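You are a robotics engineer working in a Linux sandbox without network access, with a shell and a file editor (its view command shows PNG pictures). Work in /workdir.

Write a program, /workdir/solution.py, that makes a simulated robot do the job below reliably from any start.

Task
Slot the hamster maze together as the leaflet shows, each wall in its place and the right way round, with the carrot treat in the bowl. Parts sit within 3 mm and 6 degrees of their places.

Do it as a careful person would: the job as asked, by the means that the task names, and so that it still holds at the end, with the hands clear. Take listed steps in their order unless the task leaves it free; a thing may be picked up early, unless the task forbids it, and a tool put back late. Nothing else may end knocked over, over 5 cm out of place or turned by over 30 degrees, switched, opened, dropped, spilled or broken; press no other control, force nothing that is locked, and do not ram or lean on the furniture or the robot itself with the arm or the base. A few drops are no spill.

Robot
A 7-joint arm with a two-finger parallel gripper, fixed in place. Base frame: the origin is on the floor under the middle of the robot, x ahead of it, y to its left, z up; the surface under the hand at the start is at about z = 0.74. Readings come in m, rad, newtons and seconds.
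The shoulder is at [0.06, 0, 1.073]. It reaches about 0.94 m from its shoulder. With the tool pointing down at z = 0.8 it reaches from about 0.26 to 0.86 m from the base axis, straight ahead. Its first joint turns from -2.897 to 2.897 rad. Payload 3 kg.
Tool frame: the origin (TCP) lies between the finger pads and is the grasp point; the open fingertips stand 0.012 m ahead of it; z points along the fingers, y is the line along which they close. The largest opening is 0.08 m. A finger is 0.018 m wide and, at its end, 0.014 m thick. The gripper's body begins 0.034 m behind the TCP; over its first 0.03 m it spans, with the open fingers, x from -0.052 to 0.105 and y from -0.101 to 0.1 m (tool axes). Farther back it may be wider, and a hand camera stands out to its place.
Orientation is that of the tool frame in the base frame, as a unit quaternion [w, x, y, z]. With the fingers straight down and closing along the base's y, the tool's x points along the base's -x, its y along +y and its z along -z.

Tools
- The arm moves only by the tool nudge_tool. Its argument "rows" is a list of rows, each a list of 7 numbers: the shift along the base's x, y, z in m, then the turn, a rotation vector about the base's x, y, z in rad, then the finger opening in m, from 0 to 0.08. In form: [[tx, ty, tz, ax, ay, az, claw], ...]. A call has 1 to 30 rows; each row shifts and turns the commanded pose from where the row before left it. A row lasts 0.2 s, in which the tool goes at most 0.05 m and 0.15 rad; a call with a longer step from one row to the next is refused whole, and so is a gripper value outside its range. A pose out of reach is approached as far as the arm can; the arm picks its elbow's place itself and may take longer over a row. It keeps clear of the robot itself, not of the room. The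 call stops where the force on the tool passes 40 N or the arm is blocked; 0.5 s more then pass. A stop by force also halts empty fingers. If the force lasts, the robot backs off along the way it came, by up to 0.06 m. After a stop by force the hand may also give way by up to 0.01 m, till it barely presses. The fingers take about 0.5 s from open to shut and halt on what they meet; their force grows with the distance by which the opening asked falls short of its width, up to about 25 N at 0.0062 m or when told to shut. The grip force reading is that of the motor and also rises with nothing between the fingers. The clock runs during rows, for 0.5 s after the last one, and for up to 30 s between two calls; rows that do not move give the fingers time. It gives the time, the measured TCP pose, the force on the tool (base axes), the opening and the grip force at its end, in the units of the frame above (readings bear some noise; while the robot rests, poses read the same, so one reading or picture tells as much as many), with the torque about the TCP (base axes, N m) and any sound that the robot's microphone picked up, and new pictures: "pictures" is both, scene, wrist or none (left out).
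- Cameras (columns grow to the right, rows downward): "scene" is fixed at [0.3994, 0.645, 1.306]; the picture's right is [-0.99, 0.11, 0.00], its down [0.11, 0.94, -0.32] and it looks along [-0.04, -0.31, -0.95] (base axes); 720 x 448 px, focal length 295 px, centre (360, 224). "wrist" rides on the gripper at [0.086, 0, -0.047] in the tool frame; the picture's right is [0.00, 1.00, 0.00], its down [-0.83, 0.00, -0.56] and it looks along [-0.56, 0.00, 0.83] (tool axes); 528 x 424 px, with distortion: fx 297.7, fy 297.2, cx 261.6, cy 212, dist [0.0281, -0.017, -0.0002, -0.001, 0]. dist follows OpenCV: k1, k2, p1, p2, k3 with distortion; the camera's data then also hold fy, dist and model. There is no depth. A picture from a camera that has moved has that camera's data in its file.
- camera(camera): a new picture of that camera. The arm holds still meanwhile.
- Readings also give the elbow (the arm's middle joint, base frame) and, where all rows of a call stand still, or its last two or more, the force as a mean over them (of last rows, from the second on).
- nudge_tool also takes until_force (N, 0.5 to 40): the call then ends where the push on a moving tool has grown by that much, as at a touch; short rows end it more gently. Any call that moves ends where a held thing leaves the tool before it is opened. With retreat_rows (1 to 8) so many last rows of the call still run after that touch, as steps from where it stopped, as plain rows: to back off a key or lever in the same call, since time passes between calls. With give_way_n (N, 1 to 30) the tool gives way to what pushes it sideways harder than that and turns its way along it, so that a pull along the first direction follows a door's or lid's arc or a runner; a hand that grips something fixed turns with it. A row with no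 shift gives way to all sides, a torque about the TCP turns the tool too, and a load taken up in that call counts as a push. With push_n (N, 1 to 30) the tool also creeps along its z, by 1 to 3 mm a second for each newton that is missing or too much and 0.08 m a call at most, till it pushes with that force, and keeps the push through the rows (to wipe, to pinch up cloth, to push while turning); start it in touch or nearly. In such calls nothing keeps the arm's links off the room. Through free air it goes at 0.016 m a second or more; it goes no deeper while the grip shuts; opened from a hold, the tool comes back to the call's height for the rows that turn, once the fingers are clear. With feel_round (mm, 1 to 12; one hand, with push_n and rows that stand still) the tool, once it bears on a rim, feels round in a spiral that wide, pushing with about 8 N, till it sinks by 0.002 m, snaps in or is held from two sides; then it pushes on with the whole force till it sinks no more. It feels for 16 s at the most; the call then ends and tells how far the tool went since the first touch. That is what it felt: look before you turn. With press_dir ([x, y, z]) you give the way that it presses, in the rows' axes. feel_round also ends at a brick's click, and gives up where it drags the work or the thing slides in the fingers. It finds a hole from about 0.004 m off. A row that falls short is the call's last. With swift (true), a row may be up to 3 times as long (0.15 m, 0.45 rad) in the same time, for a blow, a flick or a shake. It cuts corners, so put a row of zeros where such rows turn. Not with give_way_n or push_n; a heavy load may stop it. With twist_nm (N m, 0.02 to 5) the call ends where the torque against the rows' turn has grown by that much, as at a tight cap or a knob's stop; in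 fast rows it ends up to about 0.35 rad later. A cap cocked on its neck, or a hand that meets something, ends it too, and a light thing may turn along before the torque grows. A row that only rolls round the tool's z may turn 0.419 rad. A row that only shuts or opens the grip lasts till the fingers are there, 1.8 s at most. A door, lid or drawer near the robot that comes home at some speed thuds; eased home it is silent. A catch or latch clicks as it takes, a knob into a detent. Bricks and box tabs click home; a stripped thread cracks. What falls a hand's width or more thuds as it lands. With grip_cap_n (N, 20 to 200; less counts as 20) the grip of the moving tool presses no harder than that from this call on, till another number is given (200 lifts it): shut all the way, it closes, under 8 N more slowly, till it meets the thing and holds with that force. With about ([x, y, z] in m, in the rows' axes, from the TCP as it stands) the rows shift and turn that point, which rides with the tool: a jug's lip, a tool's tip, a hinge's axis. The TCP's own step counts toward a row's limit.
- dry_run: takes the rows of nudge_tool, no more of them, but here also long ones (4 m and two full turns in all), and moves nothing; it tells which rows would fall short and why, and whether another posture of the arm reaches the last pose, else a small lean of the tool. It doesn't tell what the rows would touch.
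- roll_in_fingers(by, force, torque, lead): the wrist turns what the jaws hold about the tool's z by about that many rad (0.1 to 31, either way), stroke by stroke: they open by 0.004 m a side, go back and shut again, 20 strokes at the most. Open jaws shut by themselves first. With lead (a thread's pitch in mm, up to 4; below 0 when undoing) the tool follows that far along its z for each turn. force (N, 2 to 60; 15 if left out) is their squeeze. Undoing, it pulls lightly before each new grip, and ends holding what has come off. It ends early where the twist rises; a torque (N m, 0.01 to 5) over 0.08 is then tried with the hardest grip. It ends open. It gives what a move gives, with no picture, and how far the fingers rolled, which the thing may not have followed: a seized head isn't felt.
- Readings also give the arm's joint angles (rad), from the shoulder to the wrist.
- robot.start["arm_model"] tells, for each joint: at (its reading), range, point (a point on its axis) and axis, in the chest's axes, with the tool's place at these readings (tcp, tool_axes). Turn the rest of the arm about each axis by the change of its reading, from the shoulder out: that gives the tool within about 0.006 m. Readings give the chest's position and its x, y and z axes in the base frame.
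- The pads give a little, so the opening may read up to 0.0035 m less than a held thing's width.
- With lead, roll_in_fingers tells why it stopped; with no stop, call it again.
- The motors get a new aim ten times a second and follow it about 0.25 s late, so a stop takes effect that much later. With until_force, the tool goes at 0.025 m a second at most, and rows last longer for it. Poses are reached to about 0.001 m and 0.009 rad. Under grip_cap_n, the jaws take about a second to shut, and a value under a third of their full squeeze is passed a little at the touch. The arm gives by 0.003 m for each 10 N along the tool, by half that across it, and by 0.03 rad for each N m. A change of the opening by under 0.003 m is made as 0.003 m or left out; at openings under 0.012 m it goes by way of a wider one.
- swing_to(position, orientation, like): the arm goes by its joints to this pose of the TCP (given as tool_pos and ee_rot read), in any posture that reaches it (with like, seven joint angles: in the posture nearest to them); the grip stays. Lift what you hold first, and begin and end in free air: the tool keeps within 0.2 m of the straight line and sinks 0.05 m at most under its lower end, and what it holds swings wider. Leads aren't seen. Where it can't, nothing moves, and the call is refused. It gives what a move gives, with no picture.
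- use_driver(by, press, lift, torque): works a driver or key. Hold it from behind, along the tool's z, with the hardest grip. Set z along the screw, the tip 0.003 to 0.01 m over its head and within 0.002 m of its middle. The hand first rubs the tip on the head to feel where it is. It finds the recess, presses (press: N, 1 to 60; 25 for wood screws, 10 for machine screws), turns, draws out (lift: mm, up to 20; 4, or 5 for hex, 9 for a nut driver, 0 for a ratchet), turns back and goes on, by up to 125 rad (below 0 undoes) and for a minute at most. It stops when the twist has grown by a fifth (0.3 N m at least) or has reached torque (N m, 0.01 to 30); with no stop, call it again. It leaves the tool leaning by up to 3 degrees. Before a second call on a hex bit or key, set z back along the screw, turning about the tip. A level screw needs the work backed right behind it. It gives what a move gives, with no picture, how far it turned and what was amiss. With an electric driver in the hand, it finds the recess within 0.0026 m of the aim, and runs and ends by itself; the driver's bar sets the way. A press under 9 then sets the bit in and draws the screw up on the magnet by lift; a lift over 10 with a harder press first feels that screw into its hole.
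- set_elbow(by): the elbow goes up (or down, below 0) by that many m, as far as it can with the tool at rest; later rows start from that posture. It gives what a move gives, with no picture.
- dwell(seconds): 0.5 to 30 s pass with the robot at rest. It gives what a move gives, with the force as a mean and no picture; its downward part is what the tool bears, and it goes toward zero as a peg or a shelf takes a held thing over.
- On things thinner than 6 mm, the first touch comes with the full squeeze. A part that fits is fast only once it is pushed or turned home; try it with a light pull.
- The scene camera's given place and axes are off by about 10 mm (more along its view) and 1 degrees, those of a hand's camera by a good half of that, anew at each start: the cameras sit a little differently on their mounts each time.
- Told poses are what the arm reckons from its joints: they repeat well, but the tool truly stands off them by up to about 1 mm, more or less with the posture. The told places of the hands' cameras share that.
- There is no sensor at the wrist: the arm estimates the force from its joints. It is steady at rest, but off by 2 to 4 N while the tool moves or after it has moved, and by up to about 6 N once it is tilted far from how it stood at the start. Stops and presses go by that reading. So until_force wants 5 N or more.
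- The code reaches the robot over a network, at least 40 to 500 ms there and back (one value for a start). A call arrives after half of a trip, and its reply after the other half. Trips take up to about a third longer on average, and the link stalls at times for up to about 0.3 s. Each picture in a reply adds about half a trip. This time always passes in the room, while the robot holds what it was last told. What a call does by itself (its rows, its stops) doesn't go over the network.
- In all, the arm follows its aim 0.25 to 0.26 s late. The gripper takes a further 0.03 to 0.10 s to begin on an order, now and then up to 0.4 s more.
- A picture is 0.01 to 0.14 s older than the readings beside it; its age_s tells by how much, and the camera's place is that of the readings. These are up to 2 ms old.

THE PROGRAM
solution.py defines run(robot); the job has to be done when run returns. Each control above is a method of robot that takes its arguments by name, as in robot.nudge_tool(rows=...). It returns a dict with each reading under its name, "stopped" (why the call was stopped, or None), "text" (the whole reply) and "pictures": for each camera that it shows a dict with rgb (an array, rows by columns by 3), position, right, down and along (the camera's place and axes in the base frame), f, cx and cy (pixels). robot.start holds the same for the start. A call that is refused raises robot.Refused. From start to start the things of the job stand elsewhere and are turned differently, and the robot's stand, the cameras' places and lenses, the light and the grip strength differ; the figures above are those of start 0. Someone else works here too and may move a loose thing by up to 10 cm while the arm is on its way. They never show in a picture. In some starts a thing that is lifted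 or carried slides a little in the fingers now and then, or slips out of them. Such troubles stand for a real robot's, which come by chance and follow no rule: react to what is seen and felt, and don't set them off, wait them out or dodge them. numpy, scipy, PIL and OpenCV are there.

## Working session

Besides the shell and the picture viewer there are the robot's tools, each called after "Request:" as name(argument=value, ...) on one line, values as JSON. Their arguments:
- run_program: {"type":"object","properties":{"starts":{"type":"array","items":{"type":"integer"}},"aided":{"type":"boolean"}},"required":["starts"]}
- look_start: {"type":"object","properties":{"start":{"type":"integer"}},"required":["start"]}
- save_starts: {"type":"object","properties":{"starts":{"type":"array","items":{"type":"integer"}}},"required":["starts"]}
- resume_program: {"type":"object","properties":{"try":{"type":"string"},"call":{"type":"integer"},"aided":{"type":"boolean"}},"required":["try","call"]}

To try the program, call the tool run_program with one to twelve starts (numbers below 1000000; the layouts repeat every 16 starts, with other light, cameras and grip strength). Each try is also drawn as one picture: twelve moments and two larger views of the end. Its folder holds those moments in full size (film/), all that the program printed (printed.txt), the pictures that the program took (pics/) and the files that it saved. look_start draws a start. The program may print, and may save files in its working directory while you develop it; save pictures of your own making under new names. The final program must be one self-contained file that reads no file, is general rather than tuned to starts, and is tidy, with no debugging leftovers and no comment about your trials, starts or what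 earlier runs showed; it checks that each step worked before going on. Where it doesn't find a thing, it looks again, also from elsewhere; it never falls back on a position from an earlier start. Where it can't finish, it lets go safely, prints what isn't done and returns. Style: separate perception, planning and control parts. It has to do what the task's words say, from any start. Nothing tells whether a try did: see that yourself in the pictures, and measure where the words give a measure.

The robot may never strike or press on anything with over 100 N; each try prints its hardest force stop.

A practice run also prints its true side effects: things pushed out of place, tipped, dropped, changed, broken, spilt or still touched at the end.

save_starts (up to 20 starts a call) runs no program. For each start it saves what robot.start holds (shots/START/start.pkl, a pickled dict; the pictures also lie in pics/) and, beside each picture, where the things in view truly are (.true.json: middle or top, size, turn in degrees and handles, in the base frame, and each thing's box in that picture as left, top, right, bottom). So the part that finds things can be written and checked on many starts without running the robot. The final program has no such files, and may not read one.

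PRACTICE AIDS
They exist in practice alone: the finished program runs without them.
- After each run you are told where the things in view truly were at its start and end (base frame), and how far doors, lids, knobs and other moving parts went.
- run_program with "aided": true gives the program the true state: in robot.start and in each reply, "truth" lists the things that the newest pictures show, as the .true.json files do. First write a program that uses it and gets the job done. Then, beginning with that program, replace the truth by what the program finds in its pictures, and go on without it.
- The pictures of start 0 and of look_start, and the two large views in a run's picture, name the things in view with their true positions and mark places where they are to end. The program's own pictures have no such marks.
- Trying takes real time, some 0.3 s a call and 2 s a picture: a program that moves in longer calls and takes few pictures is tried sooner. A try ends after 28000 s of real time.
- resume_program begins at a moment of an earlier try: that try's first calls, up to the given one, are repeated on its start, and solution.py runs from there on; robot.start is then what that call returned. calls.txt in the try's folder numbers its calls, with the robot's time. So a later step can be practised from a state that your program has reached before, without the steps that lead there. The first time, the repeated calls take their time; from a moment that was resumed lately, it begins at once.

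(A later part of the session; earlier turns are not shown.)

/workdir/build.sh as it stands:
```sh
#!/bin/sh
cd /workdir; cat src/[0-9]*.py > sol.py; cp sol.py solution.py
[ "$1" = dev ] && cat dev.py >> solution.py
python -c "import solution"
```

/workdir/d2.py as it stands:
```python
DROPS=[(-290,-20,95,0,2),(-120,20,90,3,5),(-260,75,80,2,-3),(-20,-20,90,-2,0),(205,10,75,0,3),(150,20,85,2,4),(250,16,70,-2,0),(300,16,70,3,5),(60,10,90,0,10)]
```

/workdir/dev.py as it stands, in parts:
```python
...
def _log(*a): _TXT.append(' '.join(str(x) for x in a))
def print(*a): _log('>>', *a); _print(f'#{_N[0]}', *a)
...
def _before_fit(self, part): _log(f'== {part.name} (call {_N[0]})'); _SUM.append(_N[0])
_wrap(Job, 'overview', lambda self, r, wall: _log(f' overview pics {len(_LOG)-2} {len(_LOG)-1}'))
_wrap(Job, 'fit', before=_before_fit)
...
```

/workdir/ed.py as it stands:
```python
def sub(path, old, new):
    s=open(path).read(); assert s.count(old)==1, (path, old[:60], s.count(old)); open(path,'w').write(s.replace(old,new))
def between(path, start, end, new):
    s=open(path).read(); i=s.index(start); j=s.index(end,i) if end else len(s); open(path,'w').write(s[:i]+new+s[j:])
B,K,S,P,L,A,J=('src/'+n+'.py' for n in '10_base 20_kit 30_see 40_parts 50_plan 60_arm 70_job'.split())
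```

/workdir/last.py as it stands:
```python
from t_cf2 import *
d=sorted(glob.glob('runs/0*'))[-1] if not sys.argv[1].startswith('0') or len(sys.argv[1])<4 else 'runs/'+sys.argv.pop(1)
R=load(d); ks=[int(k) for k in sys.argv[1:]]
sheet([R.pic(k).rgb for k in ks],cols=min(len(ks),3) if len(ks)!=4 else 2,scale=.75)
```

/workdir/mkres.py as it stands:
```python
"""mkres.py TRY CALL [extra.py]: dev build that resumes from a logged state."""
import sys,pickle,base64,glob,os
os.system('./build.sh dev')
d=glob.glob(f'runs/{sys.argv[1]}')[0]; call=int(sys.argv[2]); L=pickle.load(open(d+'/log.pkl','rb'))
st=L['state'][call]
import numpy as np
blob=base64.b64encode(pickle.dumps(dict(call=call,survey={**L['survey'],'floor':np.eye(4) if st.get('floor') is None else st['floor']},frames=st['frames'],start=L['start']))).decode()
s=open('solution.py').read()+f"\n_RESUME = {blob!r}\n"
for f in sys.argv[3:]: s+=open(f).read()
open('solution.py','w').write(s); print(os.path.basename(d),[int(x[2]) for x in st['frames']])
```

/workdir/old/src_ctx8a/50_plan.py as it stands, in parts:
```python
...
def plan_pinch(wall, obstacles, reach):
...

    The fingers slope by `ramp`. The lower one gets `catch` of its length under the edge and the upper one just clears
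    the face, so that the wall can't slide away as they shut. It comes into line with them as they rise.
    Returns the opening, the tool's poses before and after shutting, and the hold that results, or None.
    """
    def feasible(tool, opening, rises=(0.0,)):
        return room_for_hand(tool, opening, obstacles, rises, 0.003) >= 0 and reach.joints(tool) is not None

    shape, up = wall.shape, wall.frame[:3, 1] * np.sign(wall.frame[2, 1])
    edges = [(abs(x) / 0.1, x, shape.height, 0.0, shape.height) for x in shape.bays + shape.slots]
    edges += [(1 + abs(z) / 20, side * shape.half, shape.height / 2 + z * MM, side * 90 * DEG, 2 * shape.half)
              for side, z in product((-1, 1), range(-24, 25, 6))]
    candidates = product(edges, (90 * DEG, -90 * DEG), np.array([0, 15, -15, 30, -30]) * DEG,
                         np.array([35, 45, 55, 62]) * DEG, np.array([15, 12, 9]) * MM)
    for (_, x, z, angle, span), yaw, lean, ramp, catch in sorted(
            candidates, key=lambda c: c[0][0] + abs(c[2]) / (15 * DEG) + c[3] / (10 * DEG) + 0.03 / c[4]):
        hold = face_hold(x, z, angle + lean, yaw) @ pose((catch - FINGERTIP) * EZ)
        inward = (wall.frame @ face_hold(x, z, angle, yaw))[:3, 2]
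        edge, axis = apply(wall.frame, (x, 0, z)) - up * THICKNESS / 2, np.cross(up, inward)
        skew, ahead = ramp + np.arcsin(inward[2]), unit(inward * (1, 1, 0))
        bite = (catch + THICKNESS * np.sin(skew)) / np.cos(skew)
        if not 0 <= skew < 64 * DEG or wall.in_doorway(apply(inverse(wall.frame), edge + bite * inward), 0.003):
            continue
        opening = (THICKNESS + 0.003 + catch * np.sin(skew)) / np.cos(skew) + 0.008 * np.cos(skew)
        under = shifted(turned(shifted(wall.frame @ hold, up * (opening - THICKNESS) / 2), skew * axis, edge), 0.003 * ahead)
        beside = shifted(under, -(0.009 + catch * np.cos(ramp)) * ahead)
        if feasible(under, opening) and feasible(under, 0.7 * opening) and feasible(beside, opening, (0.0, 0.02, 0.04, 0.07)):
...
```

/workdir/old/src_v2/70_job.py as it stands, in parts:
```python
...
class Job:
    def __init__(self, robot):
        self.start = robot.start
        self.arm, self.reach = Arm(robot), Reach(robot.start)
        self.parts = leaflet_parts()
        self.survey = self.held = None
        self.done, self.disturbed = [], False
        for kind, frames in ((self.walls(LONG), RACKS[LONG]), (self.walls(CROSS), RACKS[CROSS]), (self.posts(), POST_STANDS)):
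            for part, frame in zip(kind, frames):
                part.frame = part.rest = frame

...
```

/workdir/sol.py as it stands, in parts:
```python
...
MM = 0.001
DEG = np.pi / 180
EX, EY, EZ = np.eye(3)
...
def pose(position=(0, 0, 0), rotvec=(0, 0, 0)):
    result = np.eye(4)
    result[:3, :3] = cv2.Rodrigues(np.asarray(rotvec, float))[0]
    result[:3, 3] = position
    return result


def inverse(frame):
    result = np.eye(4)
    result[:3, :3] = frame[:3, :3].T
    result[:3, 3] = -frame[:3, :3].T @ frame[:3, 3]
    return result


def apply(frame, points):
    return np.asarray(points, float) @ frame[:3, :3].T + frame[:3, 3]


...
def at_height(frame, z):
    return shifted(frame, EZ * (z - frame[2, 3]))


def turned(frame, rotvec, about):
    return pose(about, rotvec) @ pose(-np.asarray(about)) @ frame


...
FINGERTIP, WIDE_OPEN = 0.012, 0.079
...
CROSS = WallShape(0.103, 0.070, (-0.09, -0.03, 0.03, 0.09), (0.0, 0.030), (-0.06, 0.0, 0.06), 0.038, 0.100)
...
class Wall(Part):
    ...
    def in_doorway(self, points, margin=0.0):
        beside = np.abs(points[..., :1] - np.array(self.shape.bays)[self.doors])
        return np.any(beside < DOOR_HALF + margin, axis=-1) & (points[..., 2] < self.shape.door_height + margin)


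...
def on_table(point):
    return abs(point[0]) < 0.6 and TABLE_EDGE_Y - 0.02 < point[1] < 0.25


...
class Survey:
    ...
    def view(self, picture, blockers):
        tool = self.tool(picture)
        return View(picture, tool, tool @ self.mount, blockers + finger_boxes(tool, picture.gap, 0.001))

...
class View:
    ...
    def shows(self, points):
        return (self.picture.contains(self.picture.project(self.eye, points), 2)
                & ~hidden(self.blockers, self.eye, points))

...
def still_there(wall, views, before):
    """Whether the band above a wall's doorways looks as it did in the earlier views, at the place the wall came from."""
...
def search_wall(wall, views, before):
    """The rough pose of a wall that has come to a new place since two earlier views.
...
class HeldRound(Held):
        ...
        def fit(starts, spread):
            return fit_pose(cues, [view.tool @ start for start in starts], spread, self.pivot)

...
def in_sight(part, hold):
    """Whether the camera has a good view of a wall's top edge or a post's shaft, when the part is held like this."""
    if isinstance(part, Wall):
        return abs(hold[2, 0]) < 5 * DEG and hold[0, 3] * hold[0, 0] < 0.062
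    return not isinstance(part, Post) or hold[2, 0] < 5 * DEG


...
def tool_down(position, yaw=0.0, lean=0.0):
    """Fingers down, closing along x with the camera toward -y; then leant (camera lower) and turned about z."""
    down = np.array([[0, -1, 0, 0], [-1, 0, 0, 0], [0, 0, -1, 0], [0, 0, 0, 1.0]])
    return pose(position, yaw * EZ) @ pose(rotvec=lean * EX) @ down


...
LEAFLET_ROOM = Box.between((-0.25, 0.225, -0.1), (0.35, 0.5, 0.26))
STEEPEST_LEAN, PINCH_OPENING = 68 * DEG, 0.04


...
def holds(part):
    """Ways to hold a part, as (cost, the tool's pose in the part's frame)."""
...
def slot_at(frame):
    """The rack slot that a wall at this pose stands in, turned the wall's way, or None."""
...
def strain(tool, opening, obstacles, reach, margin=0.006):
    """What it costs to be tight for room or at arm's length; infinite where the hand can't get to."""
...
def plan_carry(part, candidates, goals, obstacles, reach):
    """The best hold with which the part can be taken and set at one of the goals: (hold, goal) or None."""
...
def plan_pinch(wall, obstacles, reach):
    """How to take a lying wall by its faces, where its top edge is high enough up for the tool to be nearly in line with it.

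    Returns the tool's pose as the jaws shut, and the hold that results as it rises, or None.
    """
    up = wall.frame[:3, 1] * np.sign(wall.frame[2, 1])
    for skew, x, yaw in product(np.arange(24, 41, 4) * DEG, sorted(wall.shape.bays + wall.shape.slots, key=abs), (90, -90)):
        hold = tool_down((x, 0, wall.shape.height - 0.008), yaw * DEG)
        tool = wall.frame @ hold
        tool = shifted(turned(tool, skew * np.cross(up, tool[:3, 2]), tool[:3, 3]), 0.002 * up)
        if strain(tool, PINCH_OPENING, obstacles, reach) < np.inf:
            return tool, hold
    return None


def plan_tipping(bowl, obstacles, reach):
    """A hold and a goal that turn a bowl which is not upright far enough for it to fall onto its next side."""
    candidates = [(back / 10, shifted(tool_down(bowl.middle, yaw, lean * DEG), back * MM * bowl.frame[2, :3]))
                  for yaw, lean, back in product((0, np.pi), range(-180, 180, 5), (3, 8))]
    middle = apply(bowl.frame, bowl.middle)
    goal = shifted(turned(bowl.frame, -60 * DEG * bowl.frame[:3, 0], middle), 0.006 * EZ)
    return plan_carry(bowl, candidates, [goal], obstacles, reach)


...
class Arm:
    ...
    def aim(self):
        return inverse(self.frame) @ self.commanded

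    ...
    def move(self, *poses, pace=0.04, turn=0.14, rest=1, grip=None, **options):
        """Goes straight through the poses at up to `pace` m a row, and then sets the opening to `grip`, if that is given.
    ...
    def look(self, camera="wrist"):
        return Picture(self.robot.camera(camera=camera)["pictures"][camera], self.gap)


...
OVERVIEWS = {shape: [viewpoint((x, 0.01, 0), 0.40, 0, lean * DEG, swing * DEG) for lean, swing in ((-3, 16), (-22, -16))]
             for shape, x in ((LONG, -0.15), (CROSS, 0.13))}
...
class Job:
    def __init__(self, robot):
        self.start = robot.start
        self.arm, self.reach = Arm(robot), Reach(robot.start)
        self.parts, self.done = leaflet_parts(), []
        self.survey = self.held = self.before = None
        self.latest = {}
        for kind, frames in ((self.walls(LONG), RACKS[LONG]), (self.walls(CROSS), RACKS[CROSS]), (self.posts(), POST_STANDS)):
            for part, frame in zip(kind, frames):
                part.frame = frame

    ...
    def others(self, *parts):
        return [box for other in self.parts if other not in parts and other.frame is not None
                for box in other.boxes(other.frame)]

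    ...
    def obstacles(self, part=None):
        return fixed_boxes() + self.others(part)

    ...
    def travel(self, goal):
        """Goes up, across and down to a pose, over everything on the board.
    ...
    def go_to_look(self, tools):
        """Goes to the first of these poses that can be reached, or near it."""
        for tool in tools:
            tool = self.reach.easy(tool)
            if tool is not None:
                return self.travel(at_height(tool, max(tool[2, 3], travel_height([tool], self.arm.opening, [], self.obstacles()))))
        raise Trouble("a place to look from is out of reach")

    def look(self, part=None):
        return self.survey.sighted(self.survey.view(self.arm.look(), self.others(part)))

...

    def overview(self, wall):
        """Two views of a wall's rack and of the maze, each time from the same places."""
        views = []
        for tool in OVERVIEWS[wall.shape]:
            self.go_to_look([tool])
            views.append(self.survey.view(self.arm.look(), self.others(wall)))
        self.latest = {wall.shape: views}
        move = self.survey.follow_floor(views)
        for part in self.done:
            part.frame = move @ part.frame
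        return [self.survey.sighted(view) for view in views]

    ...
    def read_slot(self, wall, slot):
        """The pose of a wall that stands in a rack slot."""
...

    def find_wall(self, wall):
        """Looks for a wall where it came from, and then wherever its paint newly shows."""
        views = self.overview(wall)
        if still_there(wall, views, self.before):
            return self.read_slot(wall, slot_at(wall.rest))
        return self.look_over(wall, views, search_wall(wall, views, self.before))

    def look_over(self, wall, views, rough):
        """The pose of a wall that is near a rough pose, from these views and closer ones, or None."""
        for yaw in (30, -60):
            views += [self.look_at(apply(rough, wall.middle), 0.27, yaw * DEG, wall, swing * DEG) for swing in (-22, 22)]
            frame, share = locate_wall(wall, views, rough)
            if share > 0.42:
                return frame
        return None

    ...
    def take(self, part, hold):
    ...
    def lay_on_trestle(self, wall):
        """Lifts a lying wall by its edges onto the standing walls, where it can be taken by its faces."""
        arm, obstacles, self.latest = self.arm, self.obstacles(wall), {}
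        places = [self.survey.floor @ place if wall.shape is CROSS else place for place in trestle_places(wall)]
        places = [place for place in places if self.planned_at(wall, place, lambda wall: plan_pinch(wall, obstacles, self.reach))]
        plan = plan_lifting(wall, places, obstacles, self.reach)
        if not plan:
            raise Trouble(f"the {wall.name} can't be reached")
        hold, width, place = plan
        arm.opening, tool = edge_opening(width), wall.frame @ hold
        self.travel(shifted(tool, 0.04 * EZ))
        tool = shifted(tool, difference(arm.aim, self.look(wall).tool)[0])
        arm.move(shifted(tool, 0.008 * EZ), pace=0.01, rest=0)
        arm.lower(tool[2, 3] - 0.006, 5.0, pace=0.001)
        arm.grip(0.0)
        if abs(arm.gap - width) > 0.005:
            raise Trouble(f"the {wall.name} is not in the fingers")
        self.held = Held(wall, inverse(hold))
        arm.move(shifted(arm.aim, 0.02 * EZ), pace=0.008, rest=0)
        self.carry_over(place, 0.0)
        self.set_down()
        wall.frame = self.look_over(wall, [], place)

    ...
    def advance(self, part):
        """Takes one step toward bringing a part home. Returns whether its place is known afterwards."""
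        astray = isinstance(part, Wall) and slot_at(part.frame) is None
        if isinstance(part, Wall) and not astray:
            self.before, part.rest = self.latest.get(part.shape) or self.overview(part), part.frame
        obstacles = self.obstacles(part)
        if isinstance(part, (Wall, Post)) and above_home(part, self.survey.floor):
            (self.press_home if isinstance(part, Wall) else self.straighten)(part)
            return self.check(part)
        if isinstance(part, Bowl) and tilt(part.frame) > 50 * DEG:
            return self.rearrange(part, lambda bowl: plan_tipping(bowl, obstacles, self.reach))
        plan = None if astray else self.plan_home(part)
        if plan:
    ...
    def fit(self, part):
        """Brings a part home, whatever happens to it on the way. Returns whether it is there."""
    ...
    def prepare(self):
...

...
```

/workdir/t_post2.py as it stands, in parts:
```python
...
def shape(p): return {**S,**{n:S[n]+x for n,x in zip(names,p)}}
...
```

Request:
resume_program(try="024_start123", call=139, aided=true)

```text
start 123: the program ran to its end; ended at 325 s after 31 calls; force stops 0; side effects: none; picture: runs/035_start123/film.png
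truly, at the start (base frame, m): green long wall middle [0.317, 0.566, 0.79], turned -45.0 degrees; yellow long wall middle [0.388, 0.637, 0.79], turned -45.0 degrees; blue long wall middle [0.282, 0.531, 0.79], turned -45.0 degrees; brown long wall middle [0.353, 0.602, 0.79], turned -45.0 degrees; brown cross wall middle [0.698, 0.193, 0.784], turned -45.0 degrees; red cross wall middle [0.762, 0.129, 0.784], turned -45.0 degrees; white cross wall middle [0.666, 0.225, 0.784], turned -45.0 degrees; pink cross wall middle [0.73, 0.161, 0.784], turned -45.0 degrees; brown cross wall middle [0.793, 0.098, 0.784], turned -45.0 degrees; green marker post middle [0.192, 0.522, 0.809], turned -45.0 degrees; red marker post middle [0.235, 0.479, 0.809], turned -45.0 degrees; treat bowl middle [0.256, 0.433, 0.762], turned -34.0 degrees; carrot treat middle [0.477, 0.153, 0.756], turned -30.0 degrees; maze floor middle [0.524, 0.344, 0.757], turned -45.0 degrees
truly, at the end (base frame, m): green long wall middle [0.29, 0.536, 0.765], turned -45.0 degrees; yellow long wall middle [0.387, 0.636, 0.79], turned -45.0 degrees; blue long wall middle [0.553, 0.373, 0.794], turned -45.0 degrees; brown long wall middle [0.595, 0.416, 0.794], turned -45.0 degrees; brown cross wall middle [0.698, 0.193, 0.784], turned -45.0 degrees; white cross wall middle [0.666, 0.225, 0.784], turned -45.0 degrees; pink cross wall middle [0.73, 0.161, 0.784], turned -45.0 degrees; green marker post middle [0.192, 0.522, 0.809], turned -45.0 degrees; red marker post middle [0.235, 0.479, 0.809], turned -45.0 degrees; treat bowl middle [0.553, 0.247, 0.766], turned -113.0 degrees; carrot treat middle [0.553, 0.246, 0.765], turned -45.0 degrees; hamster maze work board middle [0.5, 0.349, 0.752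], turned -45.0 degrees; maze floor middle [0.524, 0.344, 0.757], turned -45.0 degrees
#164 green long wall: it slipped out of the fingers
#170 art))
  File "solution.py", line 2190, in g
    r = f(self, *a, **k)
  File "solution.py", line 2108, in fit
    self.find(part)
    ~~~~~~~~~^^^^^^
  File "solution.py", line 2190, in g
    r = f(self, *a, **k)
  File "solution.py", line 1774, in find
    part.frame = self.find_wall(part) if isinstance(part, Wall) else self.find_small(part, near)
                 ~~~~~~~~~~~~~~^^^^^^
  File "solution.py", line 1757, in find_wall
    if still_there(wall, views, self.before):
       ~~~~~~~~~~~^^^^^^^^^^^^^^^^^^^^^^^^^^
  File "solution.py", line 925, in still_there
    for view, then in zip(views, before):
                      ~~~^^^^^^^^^^^^^^^
TypeError: 'NoneType' object is not iterable

calls [31] pics 5 real 81
```

```bash
cd /workdir; d=$(ls -d runs/0* | tail -1); cut -c1-210 $d/log.txt | head -70
```

```text
== green long wall (call 139)
 trestle c[-314.4   53.1    0.3] yaw -0.4 roll -90.4 pitch -0.0 
 plan lift hold[-121.5  -12.    20. ] width 23 tilt 0 to c[275. -62.  56.] yaw 180.0 roll -90.0 pitch -0.0
   #140 nudge t256 at[-435.4   32.7   52.8] off[ 0.7 -0.3  0.5] [-0.1 -0.1  0.2] F[0.1 1.  0.6] gap 38.9 q3 0.62 
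   #142 nudge t258 at[-436.7   32.6   20.2] off[ 0.5 -0.6  0.3] [-0.1 -0.1  0.2] F[-0.6  0.5 -0.1] gap 38.9 q3 0.59 
   #143 nudge t262 at[-436.4   32.8    6.2] off[ 0.7 -0.5  0.3] [-0.1 -0.1  0.2] F[-0.4  0.3  0.2] gap 38.9 q3 0.58 
   #144 nudge t263 at[-436.4   32.8    6.3] off[ 0.7 -0.5  0.4] [-0.1 -0.1  0.2] F[-0.6  0.3  0.3] gap 22.1 q3 0.58 
   #145 nudge t265 at[-436.6   32.7   26.3] off[ 0.5 -0.6  0.4] [-0.1 -0.1  0.2] F[ 0.1 -0.3 -0.8] gap 22.1 q3 0.59 
   #146 nudge t269 at[-18.7  -4.1 121.2] off[-415.2   36.9   25.2] [ 0.4  0.5 90.5] F[-1.8  0.8  1. ] gap 22.1 q3 0.42 
   #147 nudge t273 at[398.1 -41.   96.4] off[1.6 0.  0.4] [0.1 0.1 0.2] F[ 0.6 -0.4  0.1] gap 22.1 q3 -0.01 
   #148 nudge t274 at[396.5 -41.1  96.7] off[ 0.  -0.1  0.7] [0.3 0.  0.2] F[ 0.6 -0.6 -0.3] gap 22.1 q3 -0.01 
   #149 nudge t277 at[397.4 -40.7  61.6] off[ 0.9  0.3 66.6] [0.3 0.  0.2] F[-0.5 -0.4  0.9] gap 22.1 q3 -0.01 TOUCH
   #150 nudge t279 at[396.7 -41.4  61.8] off[-0.6 -0.8  0.2] [0. 0. 0.] F[-0.6 -0.6  0.8] gap 31.1 q3 -0.01 
   #151 nudge t280 at[396.5 -41.8 101.8] off[-0.9 -1.2  0.2] [-0. -0. -0.] F[-0.4  0.1  0.3] gap 31.1 q3 -0.01 
   #152 nudge t284 at[ 229.5 -129.1  235.2] off[-0.9 -0.1  0.7] [-0.1 -0.  -0.4] F[ 0.1 -0.3 -0.3] gap 31.1 q3 -0.02 
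   #154 nudge t287 at[354.4 -58.  235.1] off[-0.9 -1.1  0.6] [ 0.  -0.3 -0.1] F[0.6 0.4 1.1] gap 31.1 q3 -0.01 
   #155 nudge t288 at[355.5 -56.6 234.7] off[0.2 0.3 0.2] [-0.3 -0.  -0.1] F[ 1.  -0.4  1.4] gap 31.1 q3 -0.01 
 locate pic2 0.71 c[276.1 -63.3  56. ] yaw -179.6 roll -89.5 pitch -0.0
 pinch c[276.1 -63.3  56. ] yaw -179.6 roll -89.5 pitch -0.0 TRUE c[275.9 -63.4  56. ] yaw 180 tilt 90 z[54. 58.] hold[ 0.  0. 74.] roll 58
   #157 nudge t296 at[ 275.7 -134.9   59.7] off[-0.9  1.3  1.1] [-0.2  0.3 -0. ] F[-0.7  2.7  0.3] gap 40.1 q3 0.07 
   #158 nudge t298 at[ 277.6 -136.6   58.2] off[ 1.  -0.3 -0.4] [ 0.2 -0.1 -0. ] F[-0.6  2.5  0.1] gap 40.1 q3 0.06 
   #159 nudge t300 at[276.6 -96.3  57.6] off[ 0.3 -0.1 -0.6] [ 0.2 -0.2  0.1] F[-0.9  2.3  1.3] gap 40.1 q3 0.09 
   #160 nudge t301 at[277.6 -96.2  62.3] off[1.3 0.1 4.1] [ 1.7 -0.3  0.1] F[-1.8  0.8 11.1] gap 11.7 q3 0.09 
   #161 nudge t304 at[276.2 -97.2 111.1] off[-0.1 -1.  -1.1] [ 0.2 -0.2  0.1] F[-1.3  1.1  0.1] gap 3.6 q3 0.10 
   #162 nudge t305 at[276.4 -97.2 111.1] off[ 0.  -1.  -1.1] [ 0.2 -0.2  0.1] F[-1.3  1.1  0.1] gap 3.6 q3 0.10 
 rack
   #163 nudge t310 at[-25.1 -37.6 174.7] off[277.9 -53.8  74.7] [-21.6  21.7 -83.9] F[-0.1 -0.   1.6] gap 3.6 q3 0.28 
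   #164 nudge t314 at[-302.4   16.3   99.6] off[ 0.6  0.1 -0.4] [-0.2  0.   0.1] F[-0.9 -0.1  0.2] gap 0.0 q3 0.43 row 17: the held thing left the tool; the com
>> green long wall: it slipped out of the fingers
   #165 nudge t315 at[-302.3   16.3   99.6] off[0.1 0.  0. ] [0. 0. 0.] F[-0.9 -0.1  0.1] gap 20.1 q3 0.43 
   #166 nudge t317 at[-302.2   15.8  159.9] off[ 0.2 -0.6 -0.1] [ 0. -0. -0.] F[ 0.6 -1.1  0.3] gap 20.1 q3 0.48 
   #167 nudge t321 at[-64.6 -67.9 300.6] off[-0.8  0.   0. ] [0.1 0.  0.2] F[-1.9  0.8  0.6] gap 20.1 q3 0.28 
   #169 nudge t324 at[-238.8   38.7  308.3] off[-0.3  0.6 -0.3] [ 0.1  0.1 -0.2] F[-0.4 -0.9 -0. ] gap 20.1 q3 0.41 
 overview pics 3 4
>> art))
  File "solution.py", line 2190, in g
    r = f(self, *a, **k)
  File "solution.py", line 2108, in fit
    self.find(part)
    ~~~~~~~~~^^^^^^
  File "solution.py", line 2190, in g
    r = f(self, *a, **k)
  File "solution.py", line 1774, in find
    part.frame = self.find_wall(part) if isinstance(part, Wall) else self.find_small(part, near)
                 ~~~~~~~~~~~~~~^^^^^^
  File "solution.py", line 1757, in find_wall
    if still_there(wall, views, self.before):
       ~~~~~~~~~~~^^^^^^^^^^^^^^^^^^^^^^^^^^
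  File "solution.py", line 925, in still_there
    for view, then in zip(views, before):
                      ~~~^^^^^^^^^^^^^^^
TypeError: 'NoneType' object is not iterable
```

```bash
cd /workdir
python - <<'E'
from ed import *
between(L,"    up = wall.frame[:3, 1] * np.sign(wall.frame[2, 1])\n    for skew","def plan_tipping",'''    shape, up = wall.shape, wall.frame[:3, 1] * np.sign(wall.frame[2, 1])
    for depth, skew, x, yaw in product((0.02, 0.011), np.arange(24, 41, 4) * DEG, sorted(shape.bays + shape.slots, key=abs), (90, -90)):
        hold = tool_down((x, 0, shape.height - depth), yaw * DEG)
        tool = turned(wall.frame @ hold, skew * np.cross(wall.frame[:3, 2], up), apply(wall.frame, hold[:3, 3]))
        upper_tip = hold[:3, 3] - EZ * FINGERTIP / np.cos(skew)
        if not wall.in_doorway(upper_tip, 0.002) and strain(tool, PINCH_OPENING, obstacles, reach) < np.inf:
            return tool, hold
    return None


''')
sub(L,"68 * DEG, 0.04\n","68 * DEG, 0.044\n")
sub(J,'''    def overview(self, wall):
        """Two views of a wall's rack and of the maze, each time from the same places."""
        views = []
        for tool in OVERVIEWS[wall.shape]:
            self.go_to_look([tool])
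            views.append(self.survey.view(self.arm.look(), self.others(wall)))
        self.latest = {wall.shape: views}
''','''    def overview(self, wall, rack=None):
        """Two views of the maze and of a rack, the wall's own if none is named, each time from the same places."""
        views, rack = [], rack or wall.shape
        for tool in OVERVIEWS[rack]:
            self.go_to_look([tool])
            views.append(self.survey.view(self.arm.look(), self.others(wall)))
        self.latest = {rack: views}
''')
between(J,"    def find_wall","    def look_over",'''    def find_wall(self, wall):
        """Looks for a wall where it came from, and then wherever its paint newly shows."""
        for rack, before in self.before.items():
            views = self.overview(wall, rack)
            if rack is wall.shape and still_there(wall, views, before):
                return self.read_slot(wall, slot_at(wall.rest))
            rough = search_wall(wall, views, before)
            frame = self.look_over(wall, views, rough) if on_table(rough[:3, 3]) else None
            if frame is not None:
                return frame
        return None

''')
sub(J,"self.before, part.rest = self.latest.get(part.shape) or self.overview(part), part.frame","self.before, part.rest = {part.shape: self.latest.get(part.shape) or self.overview(part)}, part.frame")
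sub(J,"        arm, obstacles, self.latest = self.arm, self.obstacles(wall), {}\n","""        if CROSS not in self.before:
            self.before[CROSS] = self.overview(wall, CROSS)
        arm, obstacles, self.latest = self.arm, self.obstacles(wall), {}
""")
sub(J,"""        self.survey = self.held = self.before = None
        self.latest = {}
""","""        self.survey = self.held = None
        self.latest, self.before = {}, {}
""")
sub('dev.py',"lambda self, r, wall: _log(f' overview","lambda self, r, *a: _log(f' overview")
E
cat > dev_wall.py <<'E'

def _wall_build(self):
    self.prepare()
    for drop, part in zip(DROPS, [p for p in self.parts if p not in self.done and isinstance(p, Wall)]):
        if drop:
            x, y, z, rx, rz = drop
            frame = pose((x * MM, y * MM, z * MM), (rz * DEG + np.arctan2(part.frame[1, 0], part.frame[0, 0])) * EZ) @ pose(rotvec=rx * DEG * EX)
            self.before, part.rest = {part.shape: self.overview(part)}, part.frame
            plan = plan_carry(part, [(c, h) for c, h in holds(part) if in_sight(part, h)], [frame], self.obstacles(part), self.reach)
            if plan:
                try:
                    self.take(part, plan[0]); self.travel(plan[1] @ inverse(self.held.in_hand))
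                    self.arm.opening = 0.03; self.arm.move(rest=3)
                except Trouble as t: print('drop:', t)
                self.held = None; part.frame = None
                self.arm.move(at_height(self.arm.aim, max(self.arm.aim[2, 3], .22)))
        n = _N[0]; ok = self.fit(part); print('fit', part.name, drop, ok, _N[0] - n)
        if not ok: break
        self.done.append(part)
Job.build = _wall_build
E
./build.sh; python t_pry.py
echo 'DROPS=[(-290,-20,95,0,2),(-120,20,90,3,5),(-260,75,80,2,-3),(-20,-20,90,-2,0),(205,10,75,0,3),(150,20,85,2,4),(250,16,70,-2,0),(300,16,70,3,5),(60,10,90,0,10)]' > d2.py
python mkres.py 013_start28 67 dev_wall.py d2.py
```

```text
brown cross wall [187.  28.   3.] 1 hold[-100.   -8.   15.] width 11 tilt 22 to [-118.   11.   72.] 3.0
[0.   0.   0.05] 58.00000000000001 [-133.   11.   72.] [ 1.12  0.69  0.    1.8  -0.97  1.31 -2.2 ]
green long wall [-314.   53.    0.] 1 hold[-122.  -12.   20.] width 23 tilt 0 to [275. -62.  56.] 0.5
[-0.03  0.    0.06] 54.0 [305. -83.  56.] [ 0.03  0.56  0.    2.07  1.96  0.64 -0.98]
013_start28 [1, 1, 0, 0, 0, 0, 0, 0, 0, 0, 0, 0, 0]
```

Request:
resume_program(try="013_start28", call=67, aided=true)

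```text
start 28: the program ran to its end; ended at 499 s after 205 calls; force stops 0; side effects: none; picture: runs/036_start28/film.png
truly, at the start (base frame, m): green long wall middle [0.353, 0.602, 0.79], turned -45.0 degrees; yellow long wall middle [0.424, 0.672, 0.79], turned -45.0 degrees; blue long wall middle [0.317, 0.566, 0.79], turned -45.0 degrees; brown long wall middle [0.388, 0.637, 0.79], turned -45.0 degrees; brown cross wall middle [0.733, 0.228, 0.784], turned -45.0 degrees; red cross wall middle [0.797, 0.165, 0.784], turned -45.0 degrees; white cross wall middle [0.701, 0.26, 0.784], turned -45.0 degrees; pink cross wall middle [0.765, 0.197, 0.784], turned -45.0 degrees; brown cross wall middle [0.829, 0.133, 0.784], turned -45.0 degrees; green marker post middle [0.228, 0.557, 0.809], turned -45.0 degrees; red marker post middle [0.27, 0.515, 0.809], turned -45.0 degrees; treat bowl middle [0.329, 0.421, 0.762], turned -71.0 degrees; carrot treat middle [0.537, 0.176, 0.756], turned 49.0 degrees; maze floor middle [0.559, 0.38, 0.757], turned -45.0 degrees; hamster maze work board middle [0.535, 0.384, 0.752], turned -45.0 degrees
truly, at the end (base frame, m): green long wall middle [0.378, 0.577, 0.79], turned -45.0 degrees; yellow long wall middle [0.451, 0.644, 0.79], turned -45.0 degrees; blue long wall middle [0.313, 0.57, 0.79], turned 135.0 degrees; brown long wall middle [0.416, 0.608, 0.79], turned -45.0 degrees; green marker post middle [0.255, 0.529, 0.809], turned -45.0 degrees; red marker post middle [0.297, 0.486, 0.809], turned -45.0 degrees; hamster maze work board middle [0.562, 0.354, 0.752], turned -45.0 degrees; maze floor middle [0.586, 0.35, 0.757], turned -45.0 degrees; leaflet middle [0.772, 0.631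, 0.873], turned -48.0 degrees
#94 blue long wall: the blue long wall is not in the fingers
#153 blue long wall: the fingers met something at the blue long wall
#167 blue long wall: the fingers met something at the blue long wall
#182 blue long wall: the fingers met something at the blue long wall
#196 blue long wall: the fingers met something at the blue long wall
#212 blue long wall: the fingers met something at the blue long wall
#226 blue long wall: the fingers met something at the blue long wall
#241 blue long wall: the fingers met something at the blue long wall
#255 blue long wall: the fingers met something at the blue long wall
#270 blue long wall: the fingers met something at the blue long wall
#272 fit blue long wall (-290, -20, 95, 0, 2) False 192
#272 Not in place: blue long wall, brown long wall, green long wall, yellow long wall, white cross wall, red cross wall, brown cross wall, brown cross wall, pink cross wall, red post, green post.
calls [192] pics 64 real 436
```

```bash
cd /workdir; cat > lg.sh <<'E'
#!/bin/bash
# lg.sh [try]: short log without moves
d=${1:+runs/$1}; d=${d:-$(ls -d runs/0* | tail -1)}
grep -v -E '^   #|^  pic|^  sight|^ overview|^  rises|^ in slot|^ confirm' $d/log.txt | cut -c1-190
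E
chmod +x lg.sh; ./lg.sh
```

```text
 take c[-302.7  -39.    25. ] yaw 0.0 roll 0.0 pitch -0.0 hold [40.  0. 62.] lean -0 TRUE c[-302.9  -40.    24.8] yaw 0 tilt 0 z[-16.  66.]
== blue long wall (call 80)
 search pic4 c[-293.6   -6.1   17.5] yaw 0.7 roll -23.0 pitch -1.3
 locate pic6 0.65 c[-291.    -6.3   23.3] yaw 1.2 roll -18.9 pitch 0.0
 found pic6 c[-291.    -6.3   23.3] yaw 1.2 roll -18.9 pitch 0.0 TRUE c[-291.    -6.7   22.8] yaw 1 tilt 19 z[-16.  63.]
 pinch c[-291.    -6.3   23.3] yaw 1.2 roll -18.9 pitch 0.0 TRUE c[-291.    -6.7   22.8] yaw 1 tilt 19 z[-16.  63.] hold[60.  0. 62.] roll 5
>> blue long wall: the blue long wall is not in the fingers
 floor moved [ 4.7 -2.5  0. ] [ 0.   0.  -0.2]
 search pic8 c[-247.8  -39.3    7.1] yaw -1.3 roll 89.0 pitch -3.3
 locate pic10 0.58 c[-248.3  -38.     3.1] yaw -0.3 roll 91.4 pitch -0.9
 found pic10 c[-248.3  -38.     3.1] yaw -0.3 roll 91.4 pitch -0.9 TRUE c[-249.2  -38.5   -0.1] yaw 0 tilt 90 z[-2.  2.]
 trestle c[-248.3  -38.     3.1] yaw -0.3 roll 91.4 pitch -0.9 TRUE c[-249.2  -38.5   -0.1] yaw 0 tilt 90 z[-2.  2.]
 floor moved [14.1 -2.1  0. ] [ 0.   0.  -0.2]
 plan lift hold[-130.5    8.1   62. ] width 11 tilt 22 to c[275. -62.  56.] yaw 0.0 roll 90.0 pitch -0.0
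 locate pic15 0.65 c[273.2 -56.8  56. ] yaw 1.8 roll 89.3 pitch 0.4
 pinch c[273.2 -56.8  56. ] yaw 1.8 roll 89.3 pitch 0.4 TRUE c[273.4 -56.5  56.4] yaw 2 tilt 90 z[54. 58.] hold[-120.    0.   62.] roll 57
 rack
 take c[-309.  -39.   25.] yaw 180.0 roll 0.0 pitch -0.0 hold [-50.   0.  62.] lean -0 TRUE c[-308.6  -40.    24.8] yaw 180 tilt 0 z[-16.  66.]
>> blue long wall: the fingers met something at the blue long wall
 found pic28 c[-309.1  -39.    25. ] yaw 180.0 roll 0.0 pitch -0.0 TRUE c[-308.6  -40.    24.8] yaw 180 tilt 0 z[-16.  66.]
 take c[-309.1  -39.    25. ] yaw 180.0 roll 0.0 pitch -0.0 hold [-50.   0.  62.] lean -0 TRUE c[-308.6  -40.    24.8] yaw 180 tilt 0 z[-16.  66.]
>> blue long wall: the fingers met something at the blue long wall
 found pic33 c[-308.9  -39.    25. ] yaw 180.0 roll 0.0 pitch -0.0 TRUE c[-308.6  -40.    24.8] yaw 180 tilt 0 z[-16.  66.]
 take c[-308.9  -39.    25. ] yaw 180.0 roll 0.0 pitch -0.0 hold [-50.   0.  62.] lean -0 TRUE c[-308.6  -40.    24.8] yaw 180 tilt 0 z[-16.  66.]
>> blue long wall: the fingers met something at the blue long wall
 found pic38 c[-309.  -39.   25.] yaw 180.0 roll 0.0 pitch -0.0 TRUE c[-308.6  -40.    24.8] yaw 180 tilt 0 z[-16.  66.]
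 take c[-309.  -39.   25.] yaw 180.0 roll 0.0 pitch -0.0 hold [-50.   0.  62.] lean -0 TRUE c[-308.6  -40.    24.8] yaw 180 tilt 0 z[-16.  66.]
>> blue long wall: the fingers met something at the blue long wall
 found pic43 c[-308.9  -39.    25. ] yaw 180.0 roll 0.0 pitch -0.0 TRUE c[-308.6  -40.    24.8] yaw 180 tilt 0 z[-16.  66.]
 take c[-308.9  -39.    25. ] yaw 180.0 roll 0.0 pitch -0.0 hold [-50.   0.  62.] lean -0 TRUE c[-308.6  -40.    24.8] yaw 180 tilt 0 z[-16.  66.]
>> blue long wall: the fingers met something at the blue long wall
 found pic48 c[-308.8  -39.    25. ] yaw 180.0 roll 0.0 pitch -0.0 TRUE c[-308.6  -40.    24.8] yaw 180 tilt 0 z[-16.  66.]
 take c[-308.8  -39.    25. ] yaw 180.0 roll 0.0 pitch -0.0 hold [-50.   0.  62.] lean -0 TRUE c[-308.6  -40.    24.8] yaw 180 tilt 0 z[-16.  66.]
>> blue long wall: the fingers met something at the blue long wall
 found pic53 c[-308.7  -39.    25. ] yaw 180.0 roll 0.0 pitch -0.0 TRUE c[-308.6  -40.    24.8] yaw 180 tilt 0 z[-16.  66.]
 take c[-308.7  -39.    25. ] yaw 180.0 roll 0.0 pitch -0.0 hold [-50.   0.  62.] lean -0 TRUE c[-308.6  -40.    24.8] yaw 180 tilt 0 z[-16.  66.]
>> blue long wall: the fingers met something at the blue long wall
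 floor moved [21.6 -2.5  0. ] [ 0.   0.  -0.2]
 found pic58 c[-308.8  -39.    25. ] yaw 180.0 roll 0.0 pitch -0.0 TRUE c[-308.6  -40.    24.8] yaw 180 tilt 0 z[-16.  66.]
 take c[-308.8  -39.    25. ] yaw 180.0 roll 0.0 pitch -0.0 hold [-50.   0.  62.] lean -0 TRUE c[-308.6  -40.    24.8] yaw 180 tilt 0 z[-16.  66.]
>> blue long wall: the fingers met something at the blue long wall
 floor moved [40.  -2.4  0. ] [ 0.   0.  -0.2]
 found pic63 c[-308.9  -39.    25. ] yaw 180.0 roll 0.0 pitch -0.0 TRUE c[-308.6  -40.    24.8] yaw 180 tilt 0 z[-16.  66.]
 take c[-308.9  -39.    25. ] yaw 180.0 roll 0.0 pitch -0.0 hold [-50.   0.  62.] lean -0 TRUE c[-308.6  -40.    24.8] yaw 180 tilt 0 z[-16.  66.]
>> blue long wall: the fingers met something at the blue long wall
>> fit blue long wall (-290, -20, 95, 0, 2) False 192
>> Not in place: blue long wall, brown long wall, green long wall, yellow long wall, white cross wall, red cross wall, brown cross wall, brown cross wall, pink cross wall, red post, green po
```

```bash
cd /workdir; grep -n -A14 ' pinch c\[-291' runs/036_start28/log.txt | cut -c1-200; grep -B1 -A8 'take c\[-309.  -39.' runs/036_start28/log.txt | head -12 | cut -c1-200;  python last.py 5 6 7 8; sed -n '/^class Survey/,$p' src/30_see.py
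```

```text
23: pinch c[-291.    -6.3   23.3] yaw 1.2 roll -18.9 pitch 0.0 TRUE c[-291.    -6.7   22.8] yaw 1 tilt 19 z[-16.  63.] hold[60.  0. 62.] roll 5
24-   #90 nudge t152 at[-231.4   14.8   80.3] off[ 0.   0.1 -0.7] [ 0.2 -0.  -0.3] F[-1.   0.6 -0.9] gap 44.2 q3 0.59 
25-   #91 nudge t154 at[-231.     2.    42.9] off[ 0.2  0.3 -0.3] [ 0.2 -0.  -0.3] F[0.7 0.9 0.9] gap 44.2 q3 0.55 
26-   #92 nudge t160 at[-231.1    3.    44.5] off[0.  1.2 1.3] [-0.6 -0.1 -0.5] F[-0.5  4.3  2.1] gap 11.2 q3 0.55 
27-   #93 nudge t163 at[-235.2    1.7  131.6] off[-4.  -0.  -3.2] [-0.7 -0.7 -0.2] F[ -7.1   0.1 -13.1] gap 9.6 q3 0.66 
28-   #94 nudge t164 at[-235.2    1.7  131.9] off[-4.  -0.  -2.9] [-0.7 -0.6 -0.3] F[ -7.1  -0.3 -12.5] gap 9.6 q3 0.66 
29->> blue long wall: the blue long wall is not in the fingers
30-   #95 nudge t165 at[-235.6    1.4  132.5] off[-4.4 -0.3 -2.3] [-1.6 -0.8 -0.6] F[ 0.1  0.9 -0.6] gap 29.4 q3 0.66 
31-   #96 nudge t166 at[-231.1    2.3  159.7] off[ 0.1  0.6 -0.3] [ 0.   0.  -0.4] F[-0.4  1.4 -0.7] gap 29.4 q3 0.70 
32-   #97 nudge t170 at[-64.1 -67.9 300.4] off[-0.3  0.1 -0.2] [-0.2 -0.1 -0.3] F[-0.1  0.6  0.6] gap 29.4 q3 0.60 
33-   #99 nudge t173 at[-231.8    8.4  308.4] off[-0.2 -0.5 -0.3] [-0.2 -0.2 -0.3] F[ 1.6  0.1 -1.2] gap 29.4 q3 0.55 
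34- floor moved [ 4.7 -2.5  0. ] [ 0.   0.  -0.2]
35- overview pics 7 8
36- search pic8 c[-247.8  -39.3    7.1] yaw -1.3 roll 89.0 pitch -3.3
37-   #101 nudge t180 at[-292.1 -107.1  185.2] off[ 0.2 -0.8 -0.3] [-0.1  0.1 -0.4] F[-2.2  1.9 -1.4] gap 29.4 q3 0.69 
 in slot pic23 0.48 [-309.  -39.  -16.]
 take c[-309.  -39.   25.] yaw 180.0 roll 0.0 pitch -0.0 hold [-50.   0.  62.] lean -0 TRUE c[-308.6  -40.    24.8] yaw 180 tilt 0 z[-16.  66.]
   #152 nudge t280 at[-258.4  -39.6   88.5] off[ 0.6 -0.6  0.5] [-0.1 -0.5 -0.4] F[ 1.3 -0.4  0.9] gap 24.0 q3 0.35 
   #153 nudge t282 at[-258.8  -38.7   70. ] off[ 0.2  0.3 24. ] [-0.4 -0.3 -0.4] F[-0.6  0.8  0.7] gap 24.0 q3 0.31 TOUCH
>> blue long wall: the fingers met something at the blue long wall
   #154 nudge t283 at[-257.9  -38.9   70.1] off[ 0.8 -0.3  0.1] [ 0.2 -0.1 -0.1] F[-0.9  1.7 -0. ] gap 44.2 q3 0.31 
   #155 nudge t285 at[-258.9  -39.5  159.6] off[-0.1 -0.8 -0.4] [ 0.2 -0.1 -0.1] F[-0.6 -0.1 -0.4] gap 44.2 q3 0.38 
   #156 nudge t289 at[-64.2 -68.8 300. ] off[-0.4 -0.8 -0.6] [ 0.2 -0.4  0. ] F[-0.3 -0.6 -0.6] gap 44.2 q3 0.19 
   #158 nudge t292 at[-231.8    7.8  308.2] off[-0.2 -1.1 -0.5] [ 0.2 -0.2  0.2] F[0.5 0.1 1. ] gap 44.2 q3 0.26 
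 overview pics 24 25
--
 found pic38 c[-309.  -39.   25.] yaw 180.0 roll 0.0 pitch -0.0 TRUE c[-308.6  -40.    24.8] yaw 180 tilt 0 z[-16.  66.]
class Survey:
    """Where the board stands, how the wrist camera truly sits on its mount, and where the loose floor has slid to."""

    def __init__(self, pictures, board, blockers):
        def eyes(p):
            self.board, self.mount = board @ pose(p[:3], p[3:6]), MOUNT @ pose(p[6:9], p[9:12])
            return [self.tool(picture) @ self.mount for picture in pictures]

        fit = np.zeros(13)
        spread = [0.02, 0.02, 0.002, 0.001, 0.001, 0.05] + [0.004] * 3 + [0.012] * 3 + [0.3]
        for reach, scale in ((16, 4.0), (8, 2.0), (3, 0.7), (2, 0.5)):
            edges = [wood_edges(picture, eye, floor_outline(eye),
                                blockers + finger_boxes(self.tool(picture), picture.gap, 0.004), reach)
                     for picture, eye in zip(pictures, eyes(fit))]
            fit = robust_fit(lambda p: np.concatenate([e.misses(eye) - p[12] for e, eye in zip(edges, eyes(p))]),
                             fit, spread, scale)
        self.quality = min(e.share(eye, 1.5) for e, eye in zip(edges, eyes(fit)))
        self.edge_bias, self.floor = fit[12], np.eye(4)

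    def tool(self, picture):
        """The tool's pose in the board frame when a wrist picture was taken, as the arm reckons it."""
        return inverse(self.board) @ picture.told @ inverse(MOUNT)

    def view(self, picture, blockers):
        tool = self.tool(picture)
        return View(picture, tool, tool @ self.mount, blockers + finger_boxes(tool, picture.gap, 0.001))

    def sighted(self, view, floor=True, rails=True):
        """The view with the arm's own error taken out, as far as the floor or the rails show in the picture."""
        def corrected(p):
            return shifted(turned(view.tool, p[3:6], view.tool[:3, 3]), p[:3])

        fit = np.zeros(7)
        blockers = [Box(box.frame, box.half + 0.002) for box in view.blockers]
        outline = Outline.join([floor_outline(view.eye).moved(self.floor)] * floor + [rail_outline()] * rails)
        for reach in (4, 2):
            edges = wood_edges(view.picture, corrected(fit) @ self.mount, outline, blockers, reach)
            fit = robust_fit(lambda p: edges.misses(corrected(p) @ self.mount) - self.edge_bias - p[6],
                             fit, [0.0005] * 3 + [0.001] * 3 + [0.2], 0.5)
        return View(view.picture, corrected(fit), corrected(fit) @ self.mount, view.blockers)

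    def follow_floor(self, views):
        """Notes where the floor lies now, if it has slid. Returns the move."""
        def frame_of(p):
            return self.floor @ pose((p[0], p[1], 0), p[2] * EZ)

        def misses(p):
            return np.concatenate([e.misses(inverse(frame_of(p)) @ view.eye) - self.edge_bias for e, view in zip(edges, views)])

        results = []
        for reaches in ((2,), (5, 2), (14, 6, 2)):
            fit = np.zeros(3)
            for reach in reaches:
                edges = [view.edges(view.picture.rgb[..., :2].mean(axis=2), frame_of(fit), floor_outline(view.eye), reach, 5.0)
                         for view in views]
                fit = robust_fit(misses, fit, (0.01, 0.01, 0.03), max(0.25 * reach, 0.5))
            results.append((np.sum(np.abs(misses(fit)) < 0.7) * (1.1 if len(reaches) == 1 else 1), fit))
        fit = max(results, key=lambda result: result[0])[1]
        if np.abs(fit * (1, 1, FLOOR_HALF[0])).max() < 0.0012:
            return np.eye(4)
        before, self.floor = self.floor, frame_of(fit)
        return self.floor @ inverse(before)


@dataclass
class View:
    """A wrist picture with the poses of tool and camera in the board frame, and what may block the sight."""
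    picture: Picture
    tool: np.ndarray
    eye: np.ndarray
    blockers: list

    def shows(self, points):
        return (self.picture.contains(self.picture.project(self.eye, points), 2)
                & ~hidden(self.blockers, self.eye, points))

    def depths(self):
        """For each pixel, how far off the nearest known thing is."""
        here = self.eye[:3, 3]
        ahead = here + self.picture.rays(self.eye, self.picture.pixels)
        return np.min([box.entered(here, ahead) for box in self.blockers + fixed_boxes()], axis=0).reshape(self.picture.size[::-1])

    def colours(self, points):
        return sample(self.picture.rgb, self.picture.project(self.eye, points).reshape(1, -1, 2))[0]

    def edges(self, image, frame, outline, reach, contrast):
        """Finds the visible edges of an outline that is given in `frame`."""
        outline = outline.only(~hidden(self.blockers, self.eye, apply(frame, outline.points)))
        return Edges(self.picture, image, inverse(frame) @ self.eye, outline, reach, contrast)
```

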